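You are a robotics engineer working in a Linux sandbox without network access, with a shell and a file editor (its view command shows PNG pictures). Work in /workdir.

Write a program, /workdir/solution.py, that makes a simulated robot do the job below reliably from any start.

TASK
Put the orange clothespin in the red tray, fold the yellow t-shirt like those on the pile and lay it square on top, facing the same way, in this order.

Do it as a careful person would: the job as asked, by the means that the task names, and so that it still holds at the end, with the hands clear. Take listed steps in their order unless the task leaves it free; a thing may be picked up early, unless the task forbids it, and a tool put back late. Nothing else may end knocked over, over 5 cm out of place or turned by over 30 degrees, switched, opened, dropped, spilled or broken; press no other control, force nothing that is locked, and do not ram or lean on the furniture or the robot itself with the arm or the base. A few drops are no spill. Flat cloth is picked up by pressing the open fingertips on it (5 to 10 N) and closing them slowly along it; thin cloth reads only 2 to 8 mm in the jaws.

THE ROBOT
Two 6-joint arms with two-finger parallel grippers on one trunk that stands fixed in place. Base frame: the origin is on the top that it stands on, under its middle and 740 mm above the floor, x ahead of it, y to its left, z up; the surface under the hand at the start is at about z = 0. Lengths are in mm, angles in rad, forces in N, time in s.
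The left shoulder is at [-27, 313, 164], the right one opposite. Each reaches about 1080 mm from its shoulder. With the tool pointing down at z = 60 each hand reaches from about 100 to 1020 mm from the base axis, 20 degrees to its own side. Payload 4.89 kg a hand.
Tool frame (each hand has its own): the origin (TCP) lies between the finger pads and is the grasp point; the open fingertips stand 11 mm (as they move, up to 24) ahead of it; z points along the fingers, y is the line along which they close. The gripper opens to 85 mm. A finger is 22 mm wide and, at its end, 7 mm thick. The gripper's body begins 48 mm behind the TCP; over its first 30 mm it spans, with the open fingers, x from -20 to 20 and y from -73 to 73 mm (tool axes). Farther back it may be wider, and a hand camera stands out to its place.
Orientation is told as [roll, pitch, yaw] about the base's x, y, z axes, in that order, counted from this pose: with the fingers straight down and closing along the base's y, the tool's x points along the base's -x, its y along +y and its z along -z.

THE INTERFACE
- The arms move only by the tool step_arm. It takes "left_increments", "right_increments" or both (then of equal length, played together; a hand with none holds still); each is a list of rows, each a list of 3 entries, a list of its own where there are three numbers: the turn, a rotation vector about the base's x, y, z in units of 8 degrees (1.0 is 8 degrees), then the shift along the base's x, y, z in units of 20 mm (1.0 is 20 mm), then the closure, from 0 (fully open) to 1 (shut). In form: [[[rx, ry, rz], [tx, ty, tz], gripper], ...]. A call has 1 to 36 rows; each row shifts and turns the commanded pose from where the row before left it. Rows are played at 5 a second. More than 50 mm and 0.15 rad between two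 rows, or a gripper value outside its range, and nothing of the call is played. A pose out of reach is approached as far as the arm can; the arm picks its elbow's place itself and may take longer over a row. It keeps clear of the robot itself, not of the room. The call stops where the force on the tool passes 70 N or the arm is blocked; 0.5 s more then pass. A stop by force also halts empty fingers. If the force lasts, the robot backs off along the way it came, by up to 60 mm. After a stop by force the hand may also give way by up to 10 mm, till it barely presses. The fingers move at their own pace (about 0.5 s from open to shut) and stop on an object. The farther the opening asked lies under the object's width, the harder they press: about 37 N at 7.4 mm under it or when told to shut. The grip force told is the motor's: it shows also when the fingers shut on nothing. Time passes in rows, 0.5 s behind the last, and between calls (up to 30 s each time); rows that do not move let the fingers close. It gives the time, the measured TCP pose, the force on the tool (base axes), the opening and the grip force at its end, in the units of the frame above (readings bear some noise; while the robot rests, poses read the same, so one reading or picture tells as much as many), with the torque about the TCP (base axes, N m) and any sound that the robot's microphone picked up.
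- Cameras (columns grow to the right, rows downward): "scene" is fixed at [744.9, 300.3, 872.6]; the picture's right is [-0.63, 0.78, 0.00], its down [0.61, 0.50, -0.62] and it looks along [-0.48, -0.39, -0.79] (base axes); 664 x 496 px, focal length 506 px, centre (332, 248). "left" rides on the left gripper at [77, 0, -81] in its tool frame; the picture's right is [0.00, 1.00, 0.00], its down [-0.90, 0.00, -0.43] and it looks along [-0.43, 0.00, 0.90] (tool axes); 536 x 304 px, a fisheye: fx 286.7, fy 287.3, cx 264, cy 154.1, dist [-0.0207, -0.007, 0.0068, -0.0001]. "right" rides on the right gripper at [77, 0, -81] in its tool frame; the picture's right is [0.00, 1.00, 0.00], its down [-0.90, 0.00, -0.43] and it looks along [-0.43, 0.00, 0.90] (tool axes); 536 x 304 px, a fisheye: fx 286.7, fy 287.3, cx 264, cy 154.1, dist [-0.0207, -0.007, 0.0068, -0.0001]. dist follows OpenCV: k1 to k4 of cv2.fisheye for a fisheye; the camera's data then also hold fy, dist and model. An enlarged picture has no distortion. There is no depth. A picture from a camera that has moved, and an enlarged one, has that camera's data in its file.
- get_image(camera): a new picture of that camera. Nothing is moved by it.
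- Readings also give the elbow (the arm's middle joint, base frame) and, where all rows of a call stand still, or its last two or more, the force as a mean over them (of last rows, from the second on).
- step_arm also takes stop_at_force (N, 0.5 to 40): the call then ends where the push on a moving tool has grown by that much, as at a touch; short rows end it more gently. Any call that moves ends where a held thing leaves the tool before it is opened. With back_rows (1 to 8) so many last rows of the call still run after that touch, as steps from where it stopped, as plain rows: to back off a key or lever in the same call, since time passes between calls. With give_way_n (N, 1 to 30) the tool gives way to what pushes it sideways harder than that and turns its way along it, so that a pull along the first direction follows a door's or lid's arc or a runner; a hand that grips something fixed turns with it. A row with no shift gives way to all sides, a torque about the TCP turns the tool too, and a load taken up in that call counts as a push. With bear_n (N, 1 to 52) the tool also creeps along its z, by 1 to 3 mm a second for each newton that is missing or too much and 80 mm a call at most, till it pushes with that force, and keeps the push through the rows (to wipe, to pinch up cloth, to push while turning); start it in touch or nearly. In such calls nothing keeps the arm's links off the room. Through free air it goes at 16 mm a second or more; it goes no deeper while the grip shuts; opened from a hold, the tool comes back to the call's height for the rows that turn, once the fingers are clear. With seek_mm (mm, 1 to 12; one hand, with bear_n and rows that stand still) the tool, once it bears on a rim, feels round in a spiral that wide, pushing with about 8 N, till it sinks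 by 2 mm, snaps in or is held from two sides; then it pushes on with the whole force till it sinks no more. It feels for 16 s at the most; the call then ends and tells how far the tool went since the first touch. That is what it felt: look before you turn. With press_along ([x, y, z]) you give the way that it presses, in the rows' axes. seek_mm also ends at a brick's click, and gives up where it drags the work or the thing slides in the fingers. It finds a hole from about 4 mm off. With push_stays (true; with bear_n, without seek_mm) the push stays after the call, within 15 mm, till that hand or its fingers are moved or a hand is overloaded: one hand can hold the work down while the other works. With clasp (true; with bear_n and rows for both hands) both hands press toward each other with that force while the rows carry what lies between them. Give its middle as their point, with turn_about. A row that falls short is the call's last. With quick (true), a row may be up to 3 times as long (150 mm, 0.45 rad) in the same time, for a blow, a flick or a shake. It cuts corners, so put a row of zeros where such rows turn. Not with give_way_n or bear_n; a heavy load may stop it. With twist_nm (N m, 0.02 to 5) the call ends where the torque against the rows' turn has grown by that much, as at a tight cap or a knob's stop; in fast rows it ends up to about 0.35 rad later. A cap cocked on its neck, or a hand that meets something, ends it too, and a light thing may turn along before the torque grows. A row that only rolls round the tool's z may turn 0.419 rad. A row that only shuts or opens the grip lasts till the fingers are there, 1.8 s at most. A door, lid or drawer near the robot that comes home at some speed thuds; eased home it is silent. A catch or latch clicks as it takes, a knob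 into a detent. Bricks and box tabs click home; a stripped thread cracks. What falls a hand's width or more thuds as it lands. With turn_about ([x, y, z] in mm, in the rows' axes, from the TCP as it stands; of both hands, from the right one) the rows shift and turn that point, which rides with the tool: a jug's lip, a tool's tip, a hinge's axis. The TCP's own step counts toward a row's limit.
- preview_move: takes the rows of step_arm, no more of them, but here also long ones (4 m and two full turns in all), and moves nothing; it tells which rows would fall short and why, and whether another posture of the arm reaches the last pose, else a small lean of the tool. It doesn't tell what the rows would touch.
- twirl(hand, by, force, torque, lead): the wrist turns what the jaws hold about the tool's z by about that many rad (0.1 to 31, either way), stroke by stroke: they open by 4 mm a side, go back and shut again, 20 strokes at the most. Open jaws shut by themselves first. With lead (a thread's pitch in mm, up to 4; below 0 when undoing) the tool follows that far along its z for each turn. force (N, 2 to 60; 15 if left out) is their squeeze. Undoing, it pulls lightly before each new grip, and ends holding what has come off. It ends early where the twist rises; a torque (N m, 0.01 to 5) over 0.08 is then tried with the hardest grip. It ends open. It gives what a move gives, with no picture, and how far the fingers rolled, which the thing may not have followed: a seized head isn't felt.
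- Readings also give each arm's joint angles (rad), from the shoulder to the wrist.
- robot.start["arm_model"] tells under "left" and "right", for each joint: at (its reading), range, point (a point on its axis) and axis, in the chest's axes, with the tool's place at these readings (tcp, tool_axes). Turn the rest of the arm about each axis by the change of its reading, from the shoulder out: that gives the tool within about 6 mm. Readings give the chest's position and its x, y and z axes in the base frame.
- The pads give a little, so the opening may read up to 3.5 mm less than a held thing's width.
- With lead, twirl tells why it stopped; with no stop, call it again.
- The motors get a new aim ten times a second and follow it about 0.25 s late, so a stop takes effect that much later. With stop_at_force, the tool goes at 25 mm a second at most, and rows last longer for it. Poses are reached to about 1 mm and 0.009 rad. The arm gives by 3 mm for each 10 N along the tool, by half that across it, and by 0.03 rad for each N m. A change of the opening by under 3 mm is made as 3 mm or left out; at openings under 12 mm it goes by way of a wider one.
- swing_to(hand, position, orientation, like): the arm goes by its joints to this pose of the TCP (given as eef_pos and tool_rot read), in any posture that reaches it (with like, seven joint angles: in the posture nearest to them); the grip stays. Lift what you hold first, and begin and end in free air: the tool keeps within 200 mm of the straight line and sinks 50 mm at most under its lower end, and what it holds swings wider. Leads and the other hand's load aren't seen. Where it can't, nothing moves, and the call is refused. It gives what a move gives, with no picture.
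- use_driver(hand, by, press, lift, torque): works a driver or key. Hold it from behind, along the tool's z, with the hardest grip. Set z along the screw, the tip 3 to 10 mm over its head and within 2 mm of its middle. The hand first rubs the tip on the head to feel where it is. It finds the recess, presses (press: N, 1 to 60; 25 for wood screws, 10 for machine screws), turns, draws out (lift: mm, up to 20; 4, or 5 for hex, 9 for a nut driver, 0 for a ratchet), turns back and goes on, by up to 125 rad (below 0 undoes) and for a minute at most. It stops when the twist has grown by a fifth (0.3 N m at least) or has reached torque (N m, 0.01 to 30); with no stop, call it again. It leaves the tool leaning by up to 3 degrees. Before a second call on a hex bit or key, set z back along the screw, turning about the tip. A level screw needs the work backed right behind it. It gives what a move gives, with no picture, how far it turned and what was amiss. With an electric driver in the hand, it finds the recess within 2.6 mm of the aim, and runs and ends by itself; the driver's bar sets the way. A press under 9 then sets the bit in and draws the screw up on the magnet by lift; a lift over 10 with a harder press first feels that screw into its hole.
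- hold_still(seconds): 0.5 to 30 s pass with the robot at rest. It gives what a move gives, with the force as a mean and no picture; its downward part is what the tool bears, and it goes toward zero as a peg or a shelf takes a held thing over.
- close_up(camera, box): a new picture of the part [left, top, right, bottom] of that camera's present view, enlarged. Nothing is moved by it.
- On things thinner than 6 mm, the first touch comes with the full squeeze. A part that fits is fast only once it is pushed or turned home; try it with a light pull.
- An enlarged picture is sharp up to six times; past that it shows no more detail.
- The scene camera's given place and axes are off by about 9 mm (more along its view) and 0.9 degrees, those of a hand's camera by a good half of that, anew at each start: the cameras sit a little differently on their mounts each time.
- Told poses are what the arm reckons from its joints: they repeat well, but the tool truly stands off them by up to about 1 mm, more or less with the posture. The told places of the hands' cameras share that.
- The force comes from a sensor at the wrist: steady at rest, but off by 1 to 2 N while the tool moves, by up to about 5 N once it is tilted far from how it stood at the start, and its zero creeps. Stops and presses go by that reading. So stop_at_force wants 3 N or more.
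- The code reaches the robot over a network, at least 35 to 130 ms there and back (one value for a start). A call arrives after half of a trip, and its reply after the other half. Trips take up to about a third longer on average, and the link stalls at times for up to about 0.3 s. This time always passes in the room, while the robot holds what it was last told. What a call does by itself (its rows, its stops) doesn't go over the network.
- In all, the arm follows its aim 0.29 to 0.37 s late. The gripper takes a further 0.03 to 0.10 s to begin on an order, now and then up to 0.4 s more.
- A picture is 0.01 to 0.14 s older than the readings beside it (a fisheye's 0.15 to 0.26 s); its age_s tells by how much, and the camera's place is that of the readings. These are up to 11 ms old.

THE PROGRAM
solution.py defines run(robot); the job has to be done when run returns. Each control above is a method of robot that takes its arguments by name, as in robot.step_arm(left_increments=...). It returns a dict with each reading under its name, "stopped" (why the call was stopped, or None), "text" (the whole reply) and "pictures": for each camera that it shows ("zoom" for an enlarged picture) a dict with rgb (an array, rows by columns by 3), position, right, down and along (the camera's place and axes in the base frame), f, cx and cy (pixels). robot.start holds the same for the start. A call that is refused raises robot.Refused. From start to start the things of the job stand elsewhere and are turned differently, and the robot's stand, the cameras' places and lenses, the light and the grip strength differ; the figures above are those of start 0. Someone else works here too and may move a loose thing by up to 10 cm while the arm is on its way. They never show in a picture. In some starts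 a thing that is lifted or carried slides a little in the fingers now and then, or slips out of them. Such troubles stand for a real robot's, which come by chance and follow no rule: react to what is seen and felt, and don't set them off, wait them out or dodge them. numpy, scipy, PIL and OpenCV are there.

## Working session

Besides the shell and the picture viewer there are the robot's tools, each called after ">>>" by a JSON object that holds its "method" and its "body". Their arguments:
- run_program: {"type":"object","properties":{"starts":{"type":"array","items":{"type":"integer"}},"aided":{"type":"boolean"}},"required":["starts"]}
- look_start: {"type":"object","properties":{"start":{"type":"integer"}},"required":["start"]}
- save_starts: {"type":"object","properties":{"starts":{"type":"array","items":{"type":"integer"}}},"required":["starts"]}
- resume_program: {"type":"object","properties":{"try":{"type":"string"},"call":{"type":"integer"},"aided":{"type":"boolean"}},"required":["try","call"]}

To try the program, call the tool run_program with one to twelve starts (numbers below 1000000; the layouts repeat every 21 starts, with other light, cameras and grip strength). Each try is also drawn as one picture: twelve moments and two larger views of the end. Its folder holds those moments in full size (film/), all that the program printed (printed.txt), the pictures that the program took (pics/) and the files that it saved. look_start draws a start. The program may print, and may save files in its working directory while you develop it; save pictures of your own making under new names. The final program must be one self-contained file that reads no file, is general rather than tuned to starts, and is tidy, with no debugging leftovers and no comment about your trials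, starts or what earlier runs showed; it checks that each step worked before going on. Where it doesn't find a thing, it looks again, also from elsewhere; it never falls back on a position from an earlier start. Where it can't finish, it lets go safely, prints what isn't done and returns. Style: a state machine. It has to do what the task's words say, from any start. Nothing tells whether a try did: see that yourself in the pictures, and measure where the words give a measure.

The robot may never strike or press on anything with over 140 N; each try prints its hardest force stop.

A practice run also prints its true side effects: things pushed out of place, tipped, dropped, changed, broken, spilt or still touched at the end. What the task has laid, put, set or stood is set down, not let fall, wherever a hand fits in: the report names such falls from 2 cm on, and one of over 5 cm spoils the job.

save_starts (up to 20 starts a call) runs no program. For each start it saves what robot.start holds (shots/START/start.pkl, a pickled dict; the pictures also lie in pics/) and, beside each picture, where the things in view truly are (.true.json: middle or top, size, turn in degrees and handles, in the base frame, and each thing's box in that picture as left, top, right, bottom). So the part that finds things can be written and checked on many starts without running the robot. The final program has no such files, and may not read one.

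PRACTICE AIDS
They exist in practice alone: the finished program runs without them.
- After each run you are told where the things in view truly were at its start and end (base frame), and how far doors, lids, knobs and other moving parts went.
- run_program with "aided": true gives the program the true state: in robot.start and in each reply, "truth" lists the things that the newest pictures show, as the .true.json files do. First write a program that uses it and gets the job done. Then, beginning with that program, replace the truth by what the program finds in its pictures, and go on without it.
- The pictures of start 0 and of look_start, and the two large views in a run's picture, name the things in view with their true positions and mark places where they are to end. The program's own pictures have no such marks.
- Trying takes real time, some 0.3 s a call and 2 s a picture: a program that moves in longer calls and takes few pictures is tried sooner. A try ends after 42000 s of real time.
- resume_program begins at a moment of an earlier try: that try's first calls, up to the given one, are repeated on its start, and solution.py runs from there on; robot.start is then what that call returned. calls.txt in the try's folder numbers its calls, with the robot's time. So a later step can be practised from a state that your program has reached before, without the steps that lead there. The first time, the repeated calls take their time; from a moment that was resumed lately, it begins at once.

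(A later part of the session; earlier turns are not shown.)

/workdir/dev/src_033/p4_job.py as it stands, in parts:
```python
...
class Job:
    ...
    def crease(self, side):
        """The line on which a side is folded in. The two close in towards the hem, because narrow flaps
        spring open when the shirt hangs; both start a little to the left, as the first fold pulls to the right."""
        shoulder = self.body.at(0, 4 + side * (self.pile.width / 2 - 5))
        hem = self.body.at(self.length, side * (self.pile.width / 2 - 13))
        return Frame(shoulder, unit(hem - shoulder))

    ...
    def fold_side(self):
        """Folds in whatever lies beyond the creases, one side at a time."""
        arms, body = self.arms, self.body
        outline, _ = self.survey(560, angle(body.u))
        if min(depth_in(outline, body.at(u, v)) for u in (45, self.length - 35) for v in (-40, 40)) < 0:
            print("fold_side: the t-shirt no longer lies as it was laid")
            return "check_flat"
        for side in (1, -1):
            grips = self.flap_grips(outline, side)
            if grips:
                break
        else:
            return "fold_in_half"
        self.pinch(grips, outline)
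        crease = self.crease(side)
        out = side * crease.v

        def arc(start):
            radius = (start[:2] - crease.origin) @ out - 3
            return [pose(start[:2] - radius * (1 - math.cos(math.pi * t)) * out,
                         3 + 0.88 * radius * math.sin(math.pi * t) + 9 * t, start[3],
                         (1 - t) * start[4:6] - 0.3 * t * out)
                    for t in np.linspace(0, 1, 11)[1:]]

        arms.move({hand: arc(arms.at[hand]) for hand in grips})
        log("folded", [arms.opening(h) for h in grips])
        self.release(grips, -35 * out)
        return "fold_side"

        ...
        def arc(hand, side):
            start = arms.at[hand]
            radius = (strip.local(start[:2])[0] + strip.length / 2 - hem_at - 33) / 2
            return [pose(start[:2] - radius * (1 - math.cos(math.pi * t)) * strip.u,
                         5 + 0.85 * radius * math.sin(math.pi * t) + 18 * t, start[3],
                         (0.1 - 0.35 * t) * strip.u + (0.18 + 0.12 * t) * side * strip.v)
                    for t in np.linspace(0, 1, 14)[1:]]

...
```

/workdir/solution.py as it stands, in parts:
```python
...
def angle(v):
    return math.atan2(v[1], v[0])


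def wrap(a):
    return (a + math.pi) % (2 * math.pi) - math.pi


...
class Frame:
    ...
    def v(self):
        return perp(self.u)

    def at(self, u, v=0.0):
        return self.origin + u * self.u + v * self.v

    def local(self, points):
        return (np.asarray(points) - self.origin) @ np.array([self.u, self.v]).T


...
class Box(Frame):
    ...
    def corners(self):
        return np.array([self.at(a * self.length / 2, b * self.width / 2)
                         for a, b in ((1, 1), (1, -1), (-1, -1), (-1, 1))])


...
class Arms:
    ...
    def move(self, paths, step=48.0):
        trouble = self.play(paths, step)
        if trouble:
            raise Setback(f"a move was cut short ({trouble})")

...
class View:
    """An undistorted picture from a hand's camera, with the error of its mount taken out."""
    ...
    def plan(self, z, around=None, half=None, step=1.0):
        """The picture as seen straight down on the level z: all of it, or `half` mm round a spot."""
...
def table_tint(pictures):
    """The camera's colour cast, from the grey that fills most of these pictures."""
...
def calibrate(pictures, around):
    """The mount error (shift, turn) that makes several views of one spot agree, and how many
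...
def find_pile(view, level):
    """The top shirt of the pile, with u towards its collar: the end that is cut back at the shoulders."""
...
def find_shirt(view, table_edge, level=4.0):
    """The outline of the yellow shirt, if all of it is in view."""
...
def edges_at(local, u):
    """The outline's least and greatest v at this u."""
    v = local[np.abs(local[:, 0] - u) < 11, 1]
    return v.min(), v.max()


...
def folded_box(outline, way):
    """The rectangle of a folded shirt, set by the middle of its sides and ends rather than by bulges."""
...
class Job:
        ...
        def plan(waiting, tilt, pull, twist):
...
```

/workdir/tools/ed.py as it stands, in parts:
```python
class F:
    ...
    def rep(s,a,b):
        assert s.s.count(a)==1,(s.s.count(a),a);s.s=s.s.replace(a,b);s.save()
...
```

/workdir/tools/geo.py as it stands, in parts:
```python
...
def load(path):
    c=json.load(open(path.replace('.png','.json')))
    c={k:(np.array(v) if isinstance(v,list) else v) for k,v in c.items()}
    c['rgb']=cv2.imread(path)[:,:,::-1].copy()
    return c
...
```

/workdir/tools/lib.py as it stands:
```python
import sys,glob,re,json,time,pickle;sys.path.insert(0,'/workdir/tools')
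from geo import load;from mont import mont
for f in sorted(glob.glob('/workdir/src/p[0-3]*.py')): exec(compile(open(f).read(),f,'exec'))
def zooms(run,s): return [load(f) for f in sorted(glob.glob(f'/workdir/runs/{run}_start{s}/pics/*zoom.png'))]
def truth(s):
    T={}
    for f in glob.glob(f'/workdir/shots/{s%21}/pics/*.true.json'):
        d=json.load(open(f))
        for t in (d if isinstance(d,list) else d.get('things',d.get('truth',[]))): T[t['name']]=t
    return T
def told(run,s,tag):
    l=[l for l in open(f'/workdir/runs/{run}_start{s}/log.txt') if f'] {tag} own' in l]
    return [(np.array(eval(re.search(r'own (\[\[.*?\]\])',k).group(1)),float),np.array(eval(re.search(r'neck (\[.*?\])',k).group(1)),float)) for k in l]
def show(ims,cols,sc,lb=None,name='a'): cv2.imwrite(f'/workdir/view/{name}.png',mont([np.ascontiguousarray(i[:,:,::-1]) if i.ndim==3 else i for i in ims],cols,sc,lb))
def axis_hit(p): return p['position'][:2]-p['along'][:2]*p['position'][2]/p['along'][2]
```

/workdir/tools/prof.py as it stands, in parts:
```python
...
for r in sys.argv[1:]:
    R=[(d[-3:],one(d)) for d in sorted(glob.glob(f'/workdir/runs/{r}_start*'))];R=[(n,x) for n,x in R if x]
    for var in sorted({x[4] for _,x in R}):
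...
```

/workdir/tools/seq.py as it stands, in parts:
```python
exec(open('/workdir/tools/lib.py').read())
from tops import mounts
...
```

```bash
cd /workdir && for r in 029 030 031 032; do echo $r; grep -nE "shoulder = self.body|hem = self.body|radius = \(start|LANDING =|leans=\(\(" dev/src_$r/p4_job.py; done; python3 tools/prof.py 029 030 031 032 033
```

```text
029
12:LANDING = ((280, -11, 238), (224, -11, 223), (209, -11, 203), (29, -2, 53), (0, -1, 34))  # u, v, z from the set-down
410:        shoulder = self.body.at(0, 6 + side * (self.pile.width / 2 - 3))
411:        hem = self.body.at(self.length, side * (self.pile.width / 2 - 15))
447:            radius = (start[:2] - crease.origin) @ out - 3
503:    def holding(self, frame, station, leans=((0, 0.11), (0, -0.11))):
030
12:LANDING = ((280, -11, 238), (224, -11, 223), (209, -11, 203), (29, -2, 53), (0, -1, 34))  # u, v, z from the set-down
414:        shoulder = self.body.at(0, 6 + side * (self.pile.width / 2 - 5))
415:        hem = self.body.at(self.length, side * (self.pile.width / 2 - 12))
451:            radius = (start[:2] - crease.origin) @ out - 3
507:    def holding(self, frame, station, leans=((0, 0.11), (0, -0.11))):
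031
12:LANDING = ((280, -10, 238), (224, -10, 223), (209, -10, 203), (29, -2, 53), (0, -1, 34))  # u, v, z from the set-down
414:        shoulder = self.body.at(0, 4 + side * (self.pile.width / 2 - 6))
415:        hem = self.body.at(self.length, side * (self.pile.width / 2 - 14))
451:            radius = (start[:2] - crease.origin) @ out - 3
507:    def holding(self, frame, station, leans=((0, 0.11), (0, -0.11))):
032
12:LANDING = ((280, -10, 238), (224, -10, 223), (209, -10, 203), (29, -2, 53), (0, -1, 34))  # u, v, z from the set-down
423:        shoulder = self.body.at(0, 4 + side * (self.pile.width / 2 - 5))
424:        hem = self.body.at(self.length, side * (self.pile.width / 2 - 13))
460:            radius = (start[:2] - crease.origin) @ out - 3
516:    def holding(self, frame, station, leans=((0, 0.11), (0, -0.11))):
run 029  11
   strip u30,70,120,170,220,300,400 width [159. 169. 163. 158. 157. 151. 143.] sd [9. 6. 4. 3. 4. 3. 3.] mid [ 1.  2.  1.  0.  1. -1. -2.]
   pack width [151. 168. 164. 160. 159.] sd [7. 6. 4. 4. 4.] mid [-3.  2.  1.  1.  1.]
   pile u85..-95 width [189. 191. 188. 181. 174. 168. 158.] sd [13. 11.  9.  8.  8.  6.  5.] mid [ 1.  2.  2.  2.  3.  2. -1.]
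   len wid fill out collar umin umax vmin vmax [ 238.  194.   86.    8.    0. -115.  123.  -96.   99.] [ 7. 11.  2.  4.  7.  3.  6.  7.  6.] out [ 4.  5.  7.  7.  7. 16.  8. 15.  6.  5. 12.] wid [181. 188. 195. 178. 199. 214. 191. 214. 186. 199. 195.] ['210', '211', '214', '217', '219', '223', '224', '225', '228', '229', '230']
run 030  12
   strip u30,70,120,170,220,300,400 width [151. 166. 163. 159. 159. 157. 150.] sd [6. 3. 2. 2. 3. 4. 5.] mid [ 2.  4.  3.  1.  0. -1. -5.]
   pack width [147. 165. 165. 165. 165.] sd [5. 3. 3. 5. 5.] mid [-2.  4.  2.  2.  1.]
   pile u85..-95 width [183. 190. 193. 188. 180. 172. 164.] sd [6. 6. 7. 7. 7. 6. 6.] mid [-5. -3. -3. -3. -1. -1. -2.]
   len wid fill out collar umin umax vmin vmax [ 240.  195.   87.    7.   -7. -120.  120. -101.   94.] [5. 7. 2. 3. 6. 3. 5. 5. 5.] out [ 4. 14.  3. 11.  6.  8.  6. 10.  6.  5.  4.  5.] wid [187. 211. 194. 202. 191. 194. 189. 200. 185. 201. 185. 197.] ['233', '235', '237', '238', '243', '244', '245', '246', '249', '258', '266', '267']
run 031 clean 5
   strip u30,70,120,170,220,300,400 width [149. 164. 160. 157. 156. 152. 143.] sd [5. 5. 4. 3. 3. 3. 4.] mid [-0.  2.  1. -1. -1. -3. -3.]
   pack width [146. 163. 162. 159. 159.] sd [4. 4. 4. 4. 3.] mid [-2.  1.  1.  0. -1.]
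   pile u85..-95 width [179. 187. 188. 181. 176. 166. 154.] sd [7. 6. 6. 7. 7. 7. 7.] mid [-2. -1. -2. -1. -0. -1. -3.]
   len wid fill out collar umin umax vmin vmax [ 236.  191.   85.    7.   -3. -117.  119.  -97.   94.] [5. 5. 1. 2. 6. 5. 6. 7. 4.] out [ 8.  4.  9.  7. 10.] wid [182. 191. 196. 195. 192.] ['273', '277', '279', '288', '292']
run 031 fault 4
   strip u30,70,120,170,220,300,400 width [149. 166. 167. 163. 161. 157. 148.] sd [1. 2. 2. 4. 3. 4. 5.] mid [-1.  1.  3.  1. -0.  1. -1.]
   pack width [150. 171. 172. 168. 167.] sd [3. 9. 7. 4. 5.] mid [-1.  4.  3.  3.  2.]
   pile u85..-95 width [181. 194. 192. 188. 183. 177. 166.] sd [4. 6. 2. 3. 1. 2. 2.] mid [-4.  1.  1.  2.  2.  2. -1.]
   len wid fill out collar umin umax vmin vmax [ 234.  197.   87.    7.   -5. -115.  119.  -98.   99.] [ 5.  5.  1.  2. 12.  2.  4.  5.  4.] out [ 5.  5.  6. 11.] wid [192. 195. 195. 206.] ['281', '282', '283', '284']
run 032 clean 5
   strip u30,70,120,170,220,300,400 width [163. 170. 167. 163. 161. 158. 150.] sd [5. 5. 4. 4. 4. 4. 3.] mid [-0.  1. -1. -1. -1. -3. -4.]
   pack width [154. 170. 168. 166. 166.] sd [7. 4. 4. 3. 5.] mid [-2.  0. -1. -0.  1.]
   pile u85..-95 width [188. 192. 192. 188. 181. 174. 167.] sd [6. 7. 7. 7. 7. 6. 7.] mid [ 1.  2. -0.  0.  1.  0. -2.]
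   len wid fill out collar umin umax vmin vmax [ 232.  197.   86.    9.   -3. -116.  116.  -98.   98.] [4. 7. 2. 4. 9. 4. 6. 6. 6.] out [ 6. 17.  9.  4.  8.] wid [199. 204. 204. 187. 190.] ['294', '298', '300', '309', '313']
run 032 fault 6
   strip u30,70,120,170,220,300,400 width [152. 163. 162. 159. 159. 155. 149.] sd [7. 9. 7. 6. 6. 5. 3.] mid [ 1.  4.  3.  2.  1. -1. -2.]
   pack width [151. 163. 163. 162. 162.] sd [3. 8. 6. 5. 6.] mid [1. 4. 3. 3. 2.]
   pile u85..-95 width [183. 187. 187. 180. 173. 167. 161.] sd [11.  9.  9. 11.  9.  9.  8.] mid [-0. -1. -2. -1. -1. -1. -2.]
   len wid fill out collar umin umax vmin vmax [ 229.  191.   87.    7.   -4. -113.  116.  -97.   94.] [ 6.  9.  1.  1. 13.  3.  4.  6.  7.] out [5. 8. 8. 8. 8. 5.] wid [204. 193. 180. 189. 197. 180.] ['295', '302', '303', '304', '305', '310']
run 033 clean 2
   strip u30,70,120,170,220,300,400 width [152. 172. 169. 165. 164. 161. 134.] sd [ 7.  1.  1.  2.  3.  2. 15.] mid [  7.  11.   9.   6.   4.   1. -13.]
   pack width [150. 171. 169. 169. 169.] sd [1. 0. 1. 1. 2.] mid [ 6. 10.  7.  5.  3.]
   pile u85..-95 width [182. 191. 195. 190. 184. 175. 169.] sd [10.  8.  4.  5.  1.  2.  2.] mid [-3. -1. -4. -0.  0. -0.  0.]
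   len wid fill out collar umin umax vmin vmax [ 236.  200.   87.    9.  -14. -116.  120. -103.   97.] [1. 4. 1. 3. 3. 1. 2. 1. 4.] out [12.  6.] wid [197. 204.] ['315', '321']
run 033 fault 5
   strip u30,70,120,170,220,300,400 width [158. 169. 168. 162. 161. 159. 153.] sd [3. 1. 3. 3. 4. 3. 7.] mid [ 3.  5.  3.  1.  0. -0. -0.]
   pack width [155. 169. 168. 165. 165.] sd [2. 4. 4. 5. 7.] mid [2. 5. 4. 3. 2.]
   pile u85..-95 width [188. 193. 192. 186. 179. 172. 164.] sd [11.  9.  3.  4.  3.  4.  8.] mid [-2. -3. -3. -2. -1.  1. -2.]
   len wid fill out collar umin umax vmin vmax [ 236.  197.   86.    9.  -11. -114.  122. -102.   95.] [8. 5. 2. 2. 8. 3. 6. 4. 4.] out [ 8.  7. 13.  8.  8.] wid [207. 198. 192. 194. 193.] ['316', '318', '319', '324', '325']
```

```bash
cd /workdir && python3 - <<'P'
exec(open('/workdir/tools/ed.py').read())
f=F('p4_job.py')
f.rep('''        def arc(start):
            radius = (start[:2] - crease.origin) @ out - 3
''','''        def arc(hand):
            start = arms.at[hand]
            radius = (start[:2] - crease.origin) @ out - 3
            if hand == "right":  # a sleeve that lies doubled back draws less of the shoulder after it
                radius += np.clip(0.2 * (112 - radius), 0, 9)
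''')
f.rep('arms.move({hand: arc(arms.at[hand]) for hand in grips})','arms.move({hand: arc(hand) for hand in grips})')
f.rep('self.body.at(0, 4 + side','self.body.at(0, 3 + side')
P
tools/build.sh; TH=12 python3 tools/dry.py 0 20 6 4 19; tools/final.sh; cp -r src dev/src_034; cp solution.py dev/final_034.py; python3 -m pyflakes solution.py 2>&1 | head; grep -nE "#" solution.py | grep -v -- "-----" | cut -c1-170; grep -n "open(\|print(" solution.py | cut -c1-140
```

```text
0
     cuffs [[383, -381], [392, -576]] choice 0
     place [330, -280] 52 hem [[395, -10], [395, -330]]
     leans [array([-0.45, -0.3 ]), array([0.25, 0.  ])]
20
     cuffs [[350, -443], [492, -577]] choice 1
     place [330, -270] 52 hem [[395, -10], [395, -330]]
     leans [array([-0.45, -0.3 ]), array([0.26, 0.  ])]
6
     cuffs [[206, -343], [294, -518]] choice 3
     place [250, -240] 56 hem [[325, -20], [325, -340]]
   ['release:791', 'fold_in_half:1207', 'step:52'] {'arms': (5, 'w3', 'upper', 2)}
     leans [array([-0.45, -0.3 ]), array([0.62, 0.  ])]
   ['release:791', 'lay_on_pile:1264'] {'rpole': (6, 'cam', 3)}
   ['lay_on_pile:1266'] {'rpole': (7, 'cam', 0)}
   ['lay_on_pile:1267'] {'rpole': (8, 'cam', 0)}
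   ['lay_on_pile:1269'] {'rpole': (8, 'cam', 0)}
   ['check_pile:1277', 'step:52'] {'rpole': (11, 'cam', 0)}
4
     cuffs [[270, -352], [326, -539]] choice 2
     place [310, -250] 60 hem [[375, -10], [375, -330]]
     leans [array([-0.45, -0.3 ]), array([ 0.62, -0.  ])]
19
     cuffs [[397, -464], [446, -653]] choice 0
     place [330, -270] 52 hem [[395, -10], [395, -330]]
     leans [array([-0.45, -0.3 ]), array([ 0.32, -0.  ])]
1263 solution.py
python3.13: No module named pyflakes
349:COLOURS = {  # least and most of each of the two tints
665:LANDING = ((280, -10, 238), (224, -10, 223), (209, -10, 203), (29, -2, 53), (0, -1, 34))  # u, v, z from the set-down
667:BASE_CLEARANCE = 108.0  # from an arm's first axis to the edge of the laid shirt
1020:            self.shirt_at = self.shirt_at + 60 * AHEAD  # or the fingers hide its far corners
1087:            self.hem_way = turned(self.hem_way, -0.35)  # starting from this hem corner, the cuffs change hands
1135:            if hand == "right":  # a sleeve that lies doubled back draws less of the shoulder after it
1256:        shirt.length = (shirt.length + area(outline) / shirt.width) / 2  # between the collar's points and its hollow
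694:                print(f"{state}: {trouble}")
698:        print("Not done: " + ", ".join(undone) if undone else "Done.")
939:            print("place_pin: the clothespin met the rim")
1026:            print("spread: the ends of the t-shirt are out of reach")
1054:            print("lay_flat: the hem does not lie open")
1083:            print("check_flat: the t-shirt does not lie flat")
1086:            print("check_flat: the t-shirt lies face up")
1120:            print("fold_side: the t-shirt no longer lies as it was laid")
1169:            print("fold_in_half: the sides are not folded in")
1203:            print("pick_up: the t-shirt is not folded in half")
```

>>> {"method": "run_program", "body": {"starts": [336,338,340,341,342,343,349,350,351,354,355,356]}}

```text
start 336: the program ran to its end; ended at 232 s after 144 calls; force stops 0; side effects: none; picture: runs/034_start336/film.png
truly, at the start (base frame, mm): orange clothespin middle [370.0, 253.0, 8.0], turned 159.0 degrees; red tray inside top [288.0, 155.0, 15.0], turned -90.0 degrees; yellow t-shirt middle [424.0, -478.0, 28.0], its own corners (two of the hem, then the upper outer ends) [[373.0, -437.0, 2.0], [365.0, -528.0, 2.0], [383.0, -566.0, 1.0], [416.0, -385.0, 1.0]], the middle of its top edge [508.0, -537.0, 2.0], 20% lying open; red tray middle [288.0, 155.0, 26.0], turned -90.0 degrees
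truly, at the end (base frame, mm): orange clothespin middle [290.0, 154.0, 23.0], turned 140.0 degrees; red tray inside top [288.0, 155.0, 15.0], turned -90.0 degrees; yellow t-shirt middle [92.0, 206.0, 66.0], its own corners (two of the hem, then the upper outer ends) [[188.0, 268.0, 54.0], [176.0, 172.0, 57.0], [136.0, 253.0, 69.0], [145.0, 159.0, 74.0]], the middle of its top edge [205.0, 213.0, 54.0], 26% lying open; folded blue t-shirt middle [105.0, 202.0, 42.0], turned -89.0 degrees; folded green t-shirt middle [103.0, 205.0, 21.0], turned -91.0 degrees; laundry board middle [160.0, 205.0, 6.0], turned -90.0 degrees; red tray middle [288.0, 155.0, 26.0], turned -90.0 degrees
Done.

start 338: the program ran to its end; ended at 218 s after 133 calls; force stops 0; side effects: none; picture: runs/034_start338/film.png
truly, at the start (base frame, mm): orange clothespin middle [293.0, 303.0, 19.0], turned -105.0 degrees; red tray inside top [263.0, 149.0, 15.0], turned -96.0 degrees; yellow t-shirt middle [445.0, -511.0, 28.0], its own corners (two of the hem, then the upper outer ends) [[391.0, -473.0, 2.0], [389.0, -565.0, 2.0], [409.0, -601.0, 1.0], [431.0, -419.0, 1.0]], the middle of its top edge [532.0, -563.0, 2.0], 21% lying open; canning lid middle [430.0, 630.0, 211.0], turned -10.0 degrees; empty can middle [515.0, 620.0, 161.0], turned 10.0 degrees; canning lid middle [330.0, 630.0, 211.0], turned -10.0 degrees; new apple sauce jar middle [430.0, 630.0, 157.0], turned -10.0 degrees; empty can middle [590.0, 620.0, 161.0], turned -30.0 degrees; new plum jam jar middle [330.0, 630.0, 157.0], turned -10.0 degrees; empty can middle [590.0, 705.0, 161.0], turned 50.0 degrees; jar sealer pump middle [185.0, 750.0, 256.0], slid to -0.0 (shut 0.0, open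 40.0)
truly, at the end (base frame, mm): orange clothespin middle [263.0, 150.0, 23.0], turned -146.0 degrees; red tray inside top [263.0, 149.0, 15.0], turned -96.0 degrees; yellow t-shirt middle [77.0, 217.0, 66.0], its own corners (two of the hem, then the upper outer ends) [[169.0, 271.0, 56.0], [148.0, 162.0, 61.0], [116.0, 250.0, 66.0], [145.0, 196.0, 62.0]], the middle of its top edge [192.0, 207.0, 54.0], 28% lying open; folded blue t-shirt middle [86.0, 216.0, 42.0], turned -95.0 degrees; folded green t-shirt middle [84.0, 215.0, 21.0], turned -98.0 degrees; laundry board middle [141.0, 213.0, 6.0], turned -96.0 degrees; red tray middle [263.0, 149.0, 26.0], turned -96.0 degrees
truly, parts that move: jar sealer pump slides from 0 (shut) to 40 (open) mm: -0 at the start, -0 to -0 on the way, -0 at the end
Done.

start 340: the program ran to its end; ended at 232 s after 141 calls; force stops 0; side effects: none; picture: runs/034_start340/film.png
truly, at the start (base frame, mm): orange clothespin middle [188.0, 341.0, 8.0], turned 80.0 degrees; red tray inside top [218.0, 191.0, 15.0], turned 100.0 degrees; yellow t-shirt middle [334.0, -436.0, 28.0], its own corners (two of the hem, then the upper outer ends) [[274.0, -409.0, 2.0], [289.0, -500.0, 2.0], [315.0, -531.0, 1.0], [303.0, -348.0, 1.0]], the middle of its top edge [429.0, -472.0, 2.0], 21% lying open; red tray middle [218.0, 191.0, 26.0], turned 100.0 degrees
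truly, at the end (base frame, mm): orange clothespin middle [217.0, 193.0, 23.0], turned 50.0 degrees; red tray inside top [218.0, 191.0, 15.0], turned 100.0 degrees; yellow t-shirt middle [-7.0, 197.0, 67.0], its own corners (two of the hem, then the upper outer ends) [[83.0, 255.0, 62.0], [52.0, 146.0, 67.0], [40.0, 229.0, 61.0], [45.0, 169.0, 77.0]], the middle of its top edge [109.0, 194.0, 54.0], 27% lying open; folded blue t-shirt middle [5.0, 202.0, 42.0], turned -89.0 degrees; folded green t-shirt middle [3.0, 205.0, 21.0], turned -91.0 degrees; laundry board middle [60.0, 205.0, 6.0], turned -90.0 degrees; red tray middle [218.0, 191.0, 26.0], turned 100.0 degrees
Done.

start 341: the program ran to its end; ended at 222 s after 132 calls; force stops 0; side effects: none; picture: runs/034_start341/film.png
truly, at the start (base frame, mm): orange clothespin middle [294.0, 262.0, 19.0], turned -108.0 degrees; red tray inside top [288.0, 155.0, 15.0], turned -90.0 degrees; yellow t-shirt middle [513.0, -473.0, 28.0], its own corners (two of the hem, then the upper outer ends) [[451.0, -452.0, 2.0], [475.0, -540.0, 2.0], [505.0, -569.0, 1.0], [473.0, -388.0, 1.0]], the middle of its top edge [612.0, -498.0, 2.0], 21% lying open
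truly, at the end (base frame, mm): orange clothespin middle [289.0, 157.0, 23.0], turned -139.0 degrees; red tray inside top [288.0, 155.0, 15.0], turned -90.0 degrees; yellow t-shirt middle [96.0, 201.0, 66.0], its own corners (two of the hem, then the upper outer ends) [[178.0, 294.0, 54.0], [166.0, 162.0, 63.0], [126.0, 231.0, 58.0], [161.0, 157.0, 75.0]], the middle of its top edge [213.0, 214.0, 54.0], 29% lying open; folded blue t-shirt middle [105.0, 202.0, 42.0], turned -89.0 degrees; folded green t-shirt middle [103.0, 205.0, 21.0], turned -91.0 degrees; laundry board middle [160.0, 205.0, 6.0], turned -90.0 degrees; red tray middle [288.0, 155.0, 26.0], turned -90.0 degrees
Done.

start 342: the program ran to its end; ended at 217 s after 145 calls; force stops 0; side effects: none; picture: runs/034_start342/film.png
truly, at the start (base frame, mm): orange clothespin middle [181.0, 339.0, 17.0], turned -129.0 degrees; red tray inside top [198.0, 221.0, 15.0], turned 27.0 degrees; yellow t-shirt middle [284.0, -415.0, 28.0], its own corners (two of the hem, then the upper outer ends) [[221.0, -398.0, 2.0], [251.0, -485.0, 2.0], [281.0, -512.0, 1.0], [239.0, -333.0, 1.0]], the middle of its top edge [384.0, -434.0, 2.0], 20% lying open; red tray middle [198.0, 221.0, 26.0], turned 27.0 degrees
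truly, at the end (base frame, mm): orange clothespin middle [198.0, 223.0, 23.0], turned -104.0 degrees; red tray inside top [198.0, 221.0, 15.0], turned 27.0 degrees; yellow t-shirt middle [-11.0, 186.0, 67.0], its own corners (two of the hem, then the upper outer ends) [[95.0, 267.0, 58.0], [75.0, 164.0, 76.0], [35.0, 237.0, 70.0], [44.0, 155.0, 74.0]], the middle of its top edge [89.0, 210.0, 56.0], 26% lying open; folded blue t-shirt middle [-4.0, 189.0, 42.0], turned -80.0 degrees; folded green t-shirt middle [-4.0, 199.0, 21.0], turned -83.0 degrees; laundry board middle [50.0, 201.0, 6.0], turned -81.0 degrees; red tray middle [198.0, 221.0, 26.0], turned 27.0 degrees
truly, parts that move: fabric dyes drawer slides from 0 (shut) to 241 (open) mm: 0 at the start, 0 to 0 on the way, 0 at the end; cedar blocks drawer slides from 0 (shut) to 241 (open) mm: 0 at the start, 0 to 0 on the way, 0 at the end
Done.

start 343: the program ran to its end; ended at 229 s after 136 calls; force stops 0; side effects: none; picture: runs/034_start343/film.png
truly, at the start (base frame, mm): orange clothespin middle [239.0, 264.0, 19.0], turned 37.0 degrees; red tray inside top [241.0, 165.0, 15.0], turned -86.0 degrees; yellow t-shirt middle [397.0, -485.0, 28.0], its own corners (two of the hem, then the upper outer ends) [[342.0, -450.0, 2.0], [345.0, -542.0, 2.0], [366.0, -577.0, 1.0], [378.0, -394.0, 1.0]], the middle of its top edge [487.0, -533.0, 2.0], 21% lying open; red tray middle [241.0, 165.0, 26.0], turned -86.0 degrees
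truly, at the end (base frame, mm): orange clothespin middle [242.0, 165.0, 23.0], turned 45.0 degrees; red tray inside top [241.0, 165.0, 15.0], turned -86.0 degrees; yellow t-shirt middle [41.0, 195.0, 66.0], its own corners (two of the hem, then the upper outer ends) [[154.0, 241.0, 54.0], [122.0, 169.0, 56.0], [65.0, 255.0, 66.0], [92.0, 146.0, 76.0]], the middle of its top edge [153.0, 215.0, 56.0], 25% lying open; folded blue t-shirt middle [55.0, 198.0, 42.0], turned -84.0 degrees; folded green t-shirt middle [55.0, 205.0, 21.0], turned -87.0 degrees; laundry board middle [109.0, 205.0, 6.0], turned -86.0 degrees; red tray middle [241.0, 165.0, 26.0], turned -86.0 degrees
Done.

start 349: the program ran to its end; ended at 224 s after 134 calls; force stops 0; side effects: none; picture: runs/034_start349/film.png
truly, at the start (base frame, mm): orange clothespin middle [257.0, 260.0, 19.0], turned 172.0 degrees; red tray inside top [368.0, 240.0, 11.0], turned 62.0 degrees; yellow t-shirt middle [474.0, -429.0, 28.0], its own corners (two of the hem, then the upper outer ends) [[413.0, -406.0, 2.0], [434.0, -495.0, 2.0], [462.0, -525.0, 1.0], [438.0, -343.0, 1.0]], the middle of its top edge [572.0, -458.0, 2.0], 20% lying open; red tray middle [369.0, 240.0, 22.0], turned 62.0 degrees
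truly, at the end (base frame, mm): orange clothespin middle [381.0, 262.0, 18.0], turned -146.0 degrees; red tray inside top [375.0, 254.0, 10.0], turned 82.0 degrees; yellow t-shirt middle [95.0, 198.0, 66.0], its own corners (two of the hem, then the upper outer ends) [[188.0, 252.0, 55.0], [165.0, 168.0, 55.0], [139.0, 249.0, 66.0], [148.0, 140.0, 71.0]], the middle of its top edge [211.0, 187.0, 54.0], 27% lying open; folded blue t-shirt middle [98.0, 199.0, 42.0], turned -88.0 degrees; folded green t-shirt middle [97.0, 203.0, 21.0], turned -90.0 degrees; laundry board middle [153.0, 203.0, 6.0], turned -89.0 degrees
Done.

start 350: the program ran to its end; ended at 248 s after 144 calls; force stops 0; side effects: none; picture: runs/034_start350/film.png
truly, at the start (base frame, mm): orange clothespin middle [317.0, 343.0, 7.0], turned -173.0 degrees; red tray inside top [315.0, 192.0, 15.0], turned 2.0 degrees; yellow t-shirt middle [438.0, -468.0, 28.0], its own corners (two of the hem, then the upper outer ends) [[374.0, -454.0, 2.0], [408.0, -540.0, 2.0], [440.0, -565.0, 1.0], [389.0, -389.0, 1.0]], the middle of its top edge [539.0, -483.0, 2.0], 20% lying open; canning lid middle [480.0, 680.0, 211.0], turned -10.0 degrees; canning lid middle [380.0, 680.0, 211.0], turned -10.0 degrees; new apple sauce jar middle [480.0, 680.0, 157.0], turned -10.0 degrees; new plum jam jar middle [380.0, 680.0, 157.0], turned -10.0 degrees; empty can middle [565.0, 670.0, 161.0], turned 10.0 degrees; empty can middle [640.0, 670.0, 161.0], turned -30.0 degrees; empty can middle [640.0, 755.0, 161.0], turned 50.0 degrees; jar sealer middle [165.0, 780.0, 230.0], turned 0.0 degrees; red tray middle [315.0, 192.0, 26.0], turned 2.0 degrees
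truly, at the end (base frame, mm): orange clothespin middle [316.0, 191.0, 22.0], turned -137.0 degrees; red tray inside top [315.0, 192.0, 15.0], turned 2.0 degrees; yellow t-shirt middle [97.0, 221.0, 67.0], its own corners (two of the hem, then the upper outer ends) [[207.0, 277.0, 57.0], [176.0, 186.0, 57.0], [140.0, 265.0, 69.0], [152.0, 168.0, 69.0]], the middle of its top edge [208.0, 215.0, 54.0], 26% lying open; folded blue t-shirt middle [103.0, 224.0, 42.0], turned -93.0 degrees; folded green t-shirt middle [101.0, 224.0, 21.0], turned -95.0 degrees; laundry board middle [158.0, 223.0, 6.0], turned -94.0 degrees
Done.

start 351: the program ran to its end; ended at 232 s after 134 calls; force stops 0; side effects: none; picture: runs/034_start351/film.png
truly, at the start (base frame, mm): orange clothespin middle [273.0, 387.0, 8.0], turned -73.0 degrees; red tray inside top [238.0, 181.0, 15.0], turned -90.0 degrees; yellow t-shirt middle [437.0, -390.0, 28.0], its own corners (two of the hem, then the upper outer ends) [[379.0, -360.0, 2.0], [390.0, -451.0, 2.0], [414.0, -484.0, 1.0], [410.0, -301.0, 1.0]], the middle of its top edge [531.0, -429.0, 2.0], 21% lying open; red tray middle [238.0, 181.0, 26.0], turned -90.0 degrees
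truly, at the end (base frame, mm): orange clothespin middle [237.0, 181.0, 23.0], turned -40.0 degrees; red tray inside top [238.0, 181.0, 15.0], turned -90.0 degrees; yellow t-shirt middle [48.0, 220.0, 66.0], its own corners (two of the hem, then the upper outer ends) [[158.0, 287.0, 58.0], [127.0, 180.0, 56.0], [96.0, 261.0, 63.0], [100.0, 173.0, 68.0]], the middle of its top edge [158.0, 227.0, 54.0], 27% lying open; folded blue t-shirt middle [55.0, 227.0, 42.0], turned -89.0 degrees; folded green t-shirt middle [53.0, 231.0, 21.0], turned -91.0 degrees; laundry board middle [110.0, 231.0, 6.0], turned -90.0 degrees; red tray middle [238.0, 181.0, 26.0], turned -90.0 degrees
truly, parts that move: fabric dyes drawer slides from 0 (shut) to 241 (open) mm: 0 at the start, 0 to 0 on the way, 0 at the end
Done.

start 354: the program ran to its end; ended at 223 s after 133 calls; force stops 0; side effects: none; picture: runs/034_start354/film.png
truly, at the start (base frame, mm): orange clothespin middle [326.0, 321.0, 15.0], turned -46.0 degrees; red tray inside top [357.0, 192.0, 13.0], turned 62.0 degrees; yellow t-shirt middle [432.0, -464.0, 28.0], its own corners (two of the hem, then the upper outer ends) [[381.0, -423.0, 2.0], [372.0, -514.0, 2.0], [389.0, -551.0, 1.0], [424.0, -371.0, 1.0]], the middle of its top edge [515.0, -523.0, 2.0], 20% lying open; red tray middle [359.0, 192.0, 24.0], turned 62.0 degrees
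truly, at the end (base frame, mm): orange clothespin middle [394.0, 222.0, 17.0], turned -54.0 degrees; red tray inside top [383.0, 213.0, 10.0], turned 81.0 degrees; yellow t-shirt middle [93.0, 202.0, 68.0], its own corners (two of the hem, then the upper outer ends) [[185.0, 239.0, 56.0], [155.0, 170.0, 65.0], [142.0, 248.0, 69.0], [144.0, 160.0, 69.0]], the middle of its top edge [212.0, 200.0, 54.0], 26% lying open; folded blue t-shirt middle [105.0, 204.0, 42.0], turned -92.0 degrees; folded green t-shirt middle [103.0, 205.0, 21.0], turned -95.0 degrees; laundry board middle [160.0, 204.0, 6.0], turned -93.0 degrees
Done.

start 355: the program ran to its end; ended at 242 s after 140 calls; force stops 0; side effects: none; picture: runs/034_start355/film.png
truly, at the start (base frame, mm): orange clothespin middle [340.0, 323.0, 8.0], turned -137.0 degrees; red tray inside top [263.0, 141.0, 15.0], turned -98.0 degrees; yellow t-shirt middle [458.0, -550.0, 28.0], its own corners (two of the hem, then the upper outer ends) [[400.0, -520.0, 2.0], [410.0, -611.0, 2.0], [434.0, -644.0, 1.0], [432.0, -461.0, 1.0]], the middle of its top edge [551.0, -591.0, 2.0], 21% lying open; canning lid middle [430.0, 630.0, 211.0], turned -10.0 degrees; empty can middle [515.0, 620.0, 161.0], turned 10.0 degrees; canning lid middle [330.0, 630.0, 211.0], turned -10.0 degrees; new apple sauce jar middle [430.0, 630.0, 157.0], turned -10.0 degrees; empty can middle [590.0, 620.0, 161.0], turned -30.0 degrees; new plum jam jar middle [330.0, 630.0, 157.0], turned -10.0 degrees; empty can middle [590.0, 705.0, 161.0], turned 50.0 degrees
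truly, at the end (base frame, mm): orange clothespin middle [263.0, 139.0, 23.0], turned -148.0 degrees; red tray inside top [263.0, 141.0, 15.0], turned -98.0 degrees; yellow t-shirt middle [80.0, 212.0, 67.0], its own corners (two of the hem, then the upper outer ends) [[197.0, 258.0, 59.0], [163.0, 157.0, 56.0], [136.0, 254.0, 70.0], [131.0, 163.0, 73.0]], the middle of its top edge [187.0, 206.0, 54.0], 26% lying open; folded blue t-shirt middle [88.0, 212.0, 42.0], turned -96.0 degrees; folded green t-shirt middle [86.0, 210.0, 21.0], turned -99.0 degrees; laundry board middle [142.0, 208.0, 6.0], turned -98.0 degrees; red tray middle [263.0, 141.0, 26.0], turned -98.0 degrees
Done.

start 356: the program ran to its end; ended at 224 s after 136 calls; force stops 0; side effects: none; picture: runs/034_start356/film.png
truly, at the start (base frame, mm): orange clothespin middle [270.0, 338.0, 16.0], turned 43.0 degrees; red tray inside top [328.0, 223.0, 15.0], turned 81.0 degrees; yellow t-shirt middle [448.0, -484.0, 28.0], its own corners (two of the hem, then the upper outer ends) [[383.0, -490.0, 2.0], [441.0, -561.0, 2.0], [479.0, -575.0, 1.0], [378.0, -423.0, 1.0]], the middle of its top edge [549.0, -467.0, 2.0], 20% lying open; red tray middle [328.0, 223.0, 26.0], turned 81.0 degrees
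truly, at the end (base frame, mm): orange clothespin middle [328.0, 224.0, 23.0], turned 33.0 degrees; red tray inside top [328.0, 223.0, 15.0], turned 81.0 degrees; yellow t-shirt middle [86.0, 213.0, 67.0], its own corners (two of the hem, then the upper outer ends) [[165.0, 294.0, 62.0], [152.0, 182.0, 60.0], [138.0, 242.0, 55.0], [165.0, 179.0, 65.0]], the middle of its top edge [201.0, 203.0, 54.0], 29% lying open; folded blue t-shirt middle [98.0, 210.0, 42.0], turned -88.0 degrees; folded green t-shirt middle [97.0, 214.0, 21.0], turned -90.0 degrees; laundry board middle [153.0, 214.0, 6.0], turned -89.0 degrees
Done.
```

```bash
cd /workdir; cmp solution.py dev/final_034.py && cat > tools/verify.py <<'P'
"""measures the laid shirt against the pile from a run's pictures alone (no log needed)"""
exec(open('/workdir/tools/lib.py').read())
ims=[];lb=[]
for d in sorted(sum([glob.glob(f'/workdir/runs/{r}_start*') for r in sys.argv[1:]],[])):
    fs=sorted(glob.glob(d+'/pics/*zoom.png'));J=[json.load(open(f[:-3]+'json')) for f in fs]
    cal=[f for f,j in list(zip(fs,J))[:14] if j['position'][1]>-60 and min(abs(j['position'][2]-h) for h in (450,340,320))<5][:4]
    P=[load(f) for f in cal];grey=table_tint(P);mount,n=calibrate(P,axis_hit(P[0]))
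    top=[f for f,j in zip(fs,J) if abs(j['position'][2]-470)<5 and j['position'][0]<100 and j['position'][1]>100]
    pile=find_pile(View(load(top[-2]),mount,grey),43);v=View(load(top[-1]),mount,grey)
    o=find_shirt(v,900,62);q=pile.local(o);b=folded_box(o,pile.u)
    E=np.array([edges_at(q,u) for u in (85,60,30,0,-30,-60,-90)]);k=np.polyfit([85,60,30,0,-30,-60,-90],E,1)
    side=q[(np.abs(q[:,0])<95)];out=max((np.polyval(k[:,0],side[:,0])-side[:,1]).max(),(side[:,1]-np.polyval(k[:,1],side[:,0])).max())
    edges=[q[:,0].max()-pile.length/2,-q[:,0].min()-pile.length/2,q[:,1].max()-pile.width/2,-q[:,1].min()-pile.width/2]
    print(d[-3:],n,'pile %.0fx%.0f shirt %.0fx%.0f (at fold %.0f)'%(pile.length,pile.width,np.ptp(q[:,0]),np.ptp(q[:,1]),np.ptp(E[-1])),'beyond edges',np.round(edges).astype(int),'turn %.1f'%math.degrees(wrap(angle(b.u)-angle(pile.u))),'sticks out %.0f'%max(out,0))
    pl=v.plan(62,pile.origin+(35,0),190,1.0);im=pl.rgb.copy()
    cv2.polylines(im,[((pile.corners()-pl.grid[0,0])[:,::-1]).round().astype(np.int32)],True,(255,0,255),1);ims.append(im[::-1,::-1]);lb.append(d[-3:])
show(ims,4,1,lb)
P
rm -f view/a.png; python3 tools/verify.py 034; tail -n 4 runs/034_start354/printed.txt
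```

```text
336 290 pile 214x176 shirt 230x190 (at fold 160) beyond edges [10  6 14 -1] turn 1.5 sticks out 3
338 337 pile 218x179 shirt 234x204 (at fold 167) beyond edges [14  3 17  9] turn 3.2 sticks out 3
340 293 pile 217x180 shirt 234x202 (at fold 168) beyond edges [ 9  8  6 15] turn -2.0 sticks out 5
341 358 pile 215x177 shirt 236x206 (at fold 174) beyond edges [18  3 24  5] turn 4.4 sticks out 6
342 145 pile 219x180 shirt 233x199 (at fold 158) beyond edges [ 5  9  8 11] turn -3.6 sticks out 7
343 336 pile 217x179 shirt 233x187 (at fold 163) beyond edges [ 5 10  4  4] turn 2.0 sticks out 6
349 270 pile 214x177 shirt 235x191 (at fold 152) beyond edges [19  2  4 10] turn -2.0 sticks out 2
350 375 pile 217x178 shirt 233x189 (at fold 161) beyond edges [14  2  5  6] turn 2.3 sticks out 2
351 424 pile 216x179 shirt 229x199 (at fold 161) beyond edges [11  2  5 16] turn -0.1 sticks out 2
354 377 pile 217x179 shirt 236x186 (at fold 162) beyond edges [12  7  1  6] turn -0.6 sticks out 2
355 372 pile 217x178 shirt 226x199 (at fold 161) beyond edges [ 8  0 13  8] turn 0.3 sticks out 2
356 403 pile 217x179 shirt 231x212 (at fold 166) beyond edges [ 9  4 21 12] turn -1.9 sticks out 8
Done.
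```

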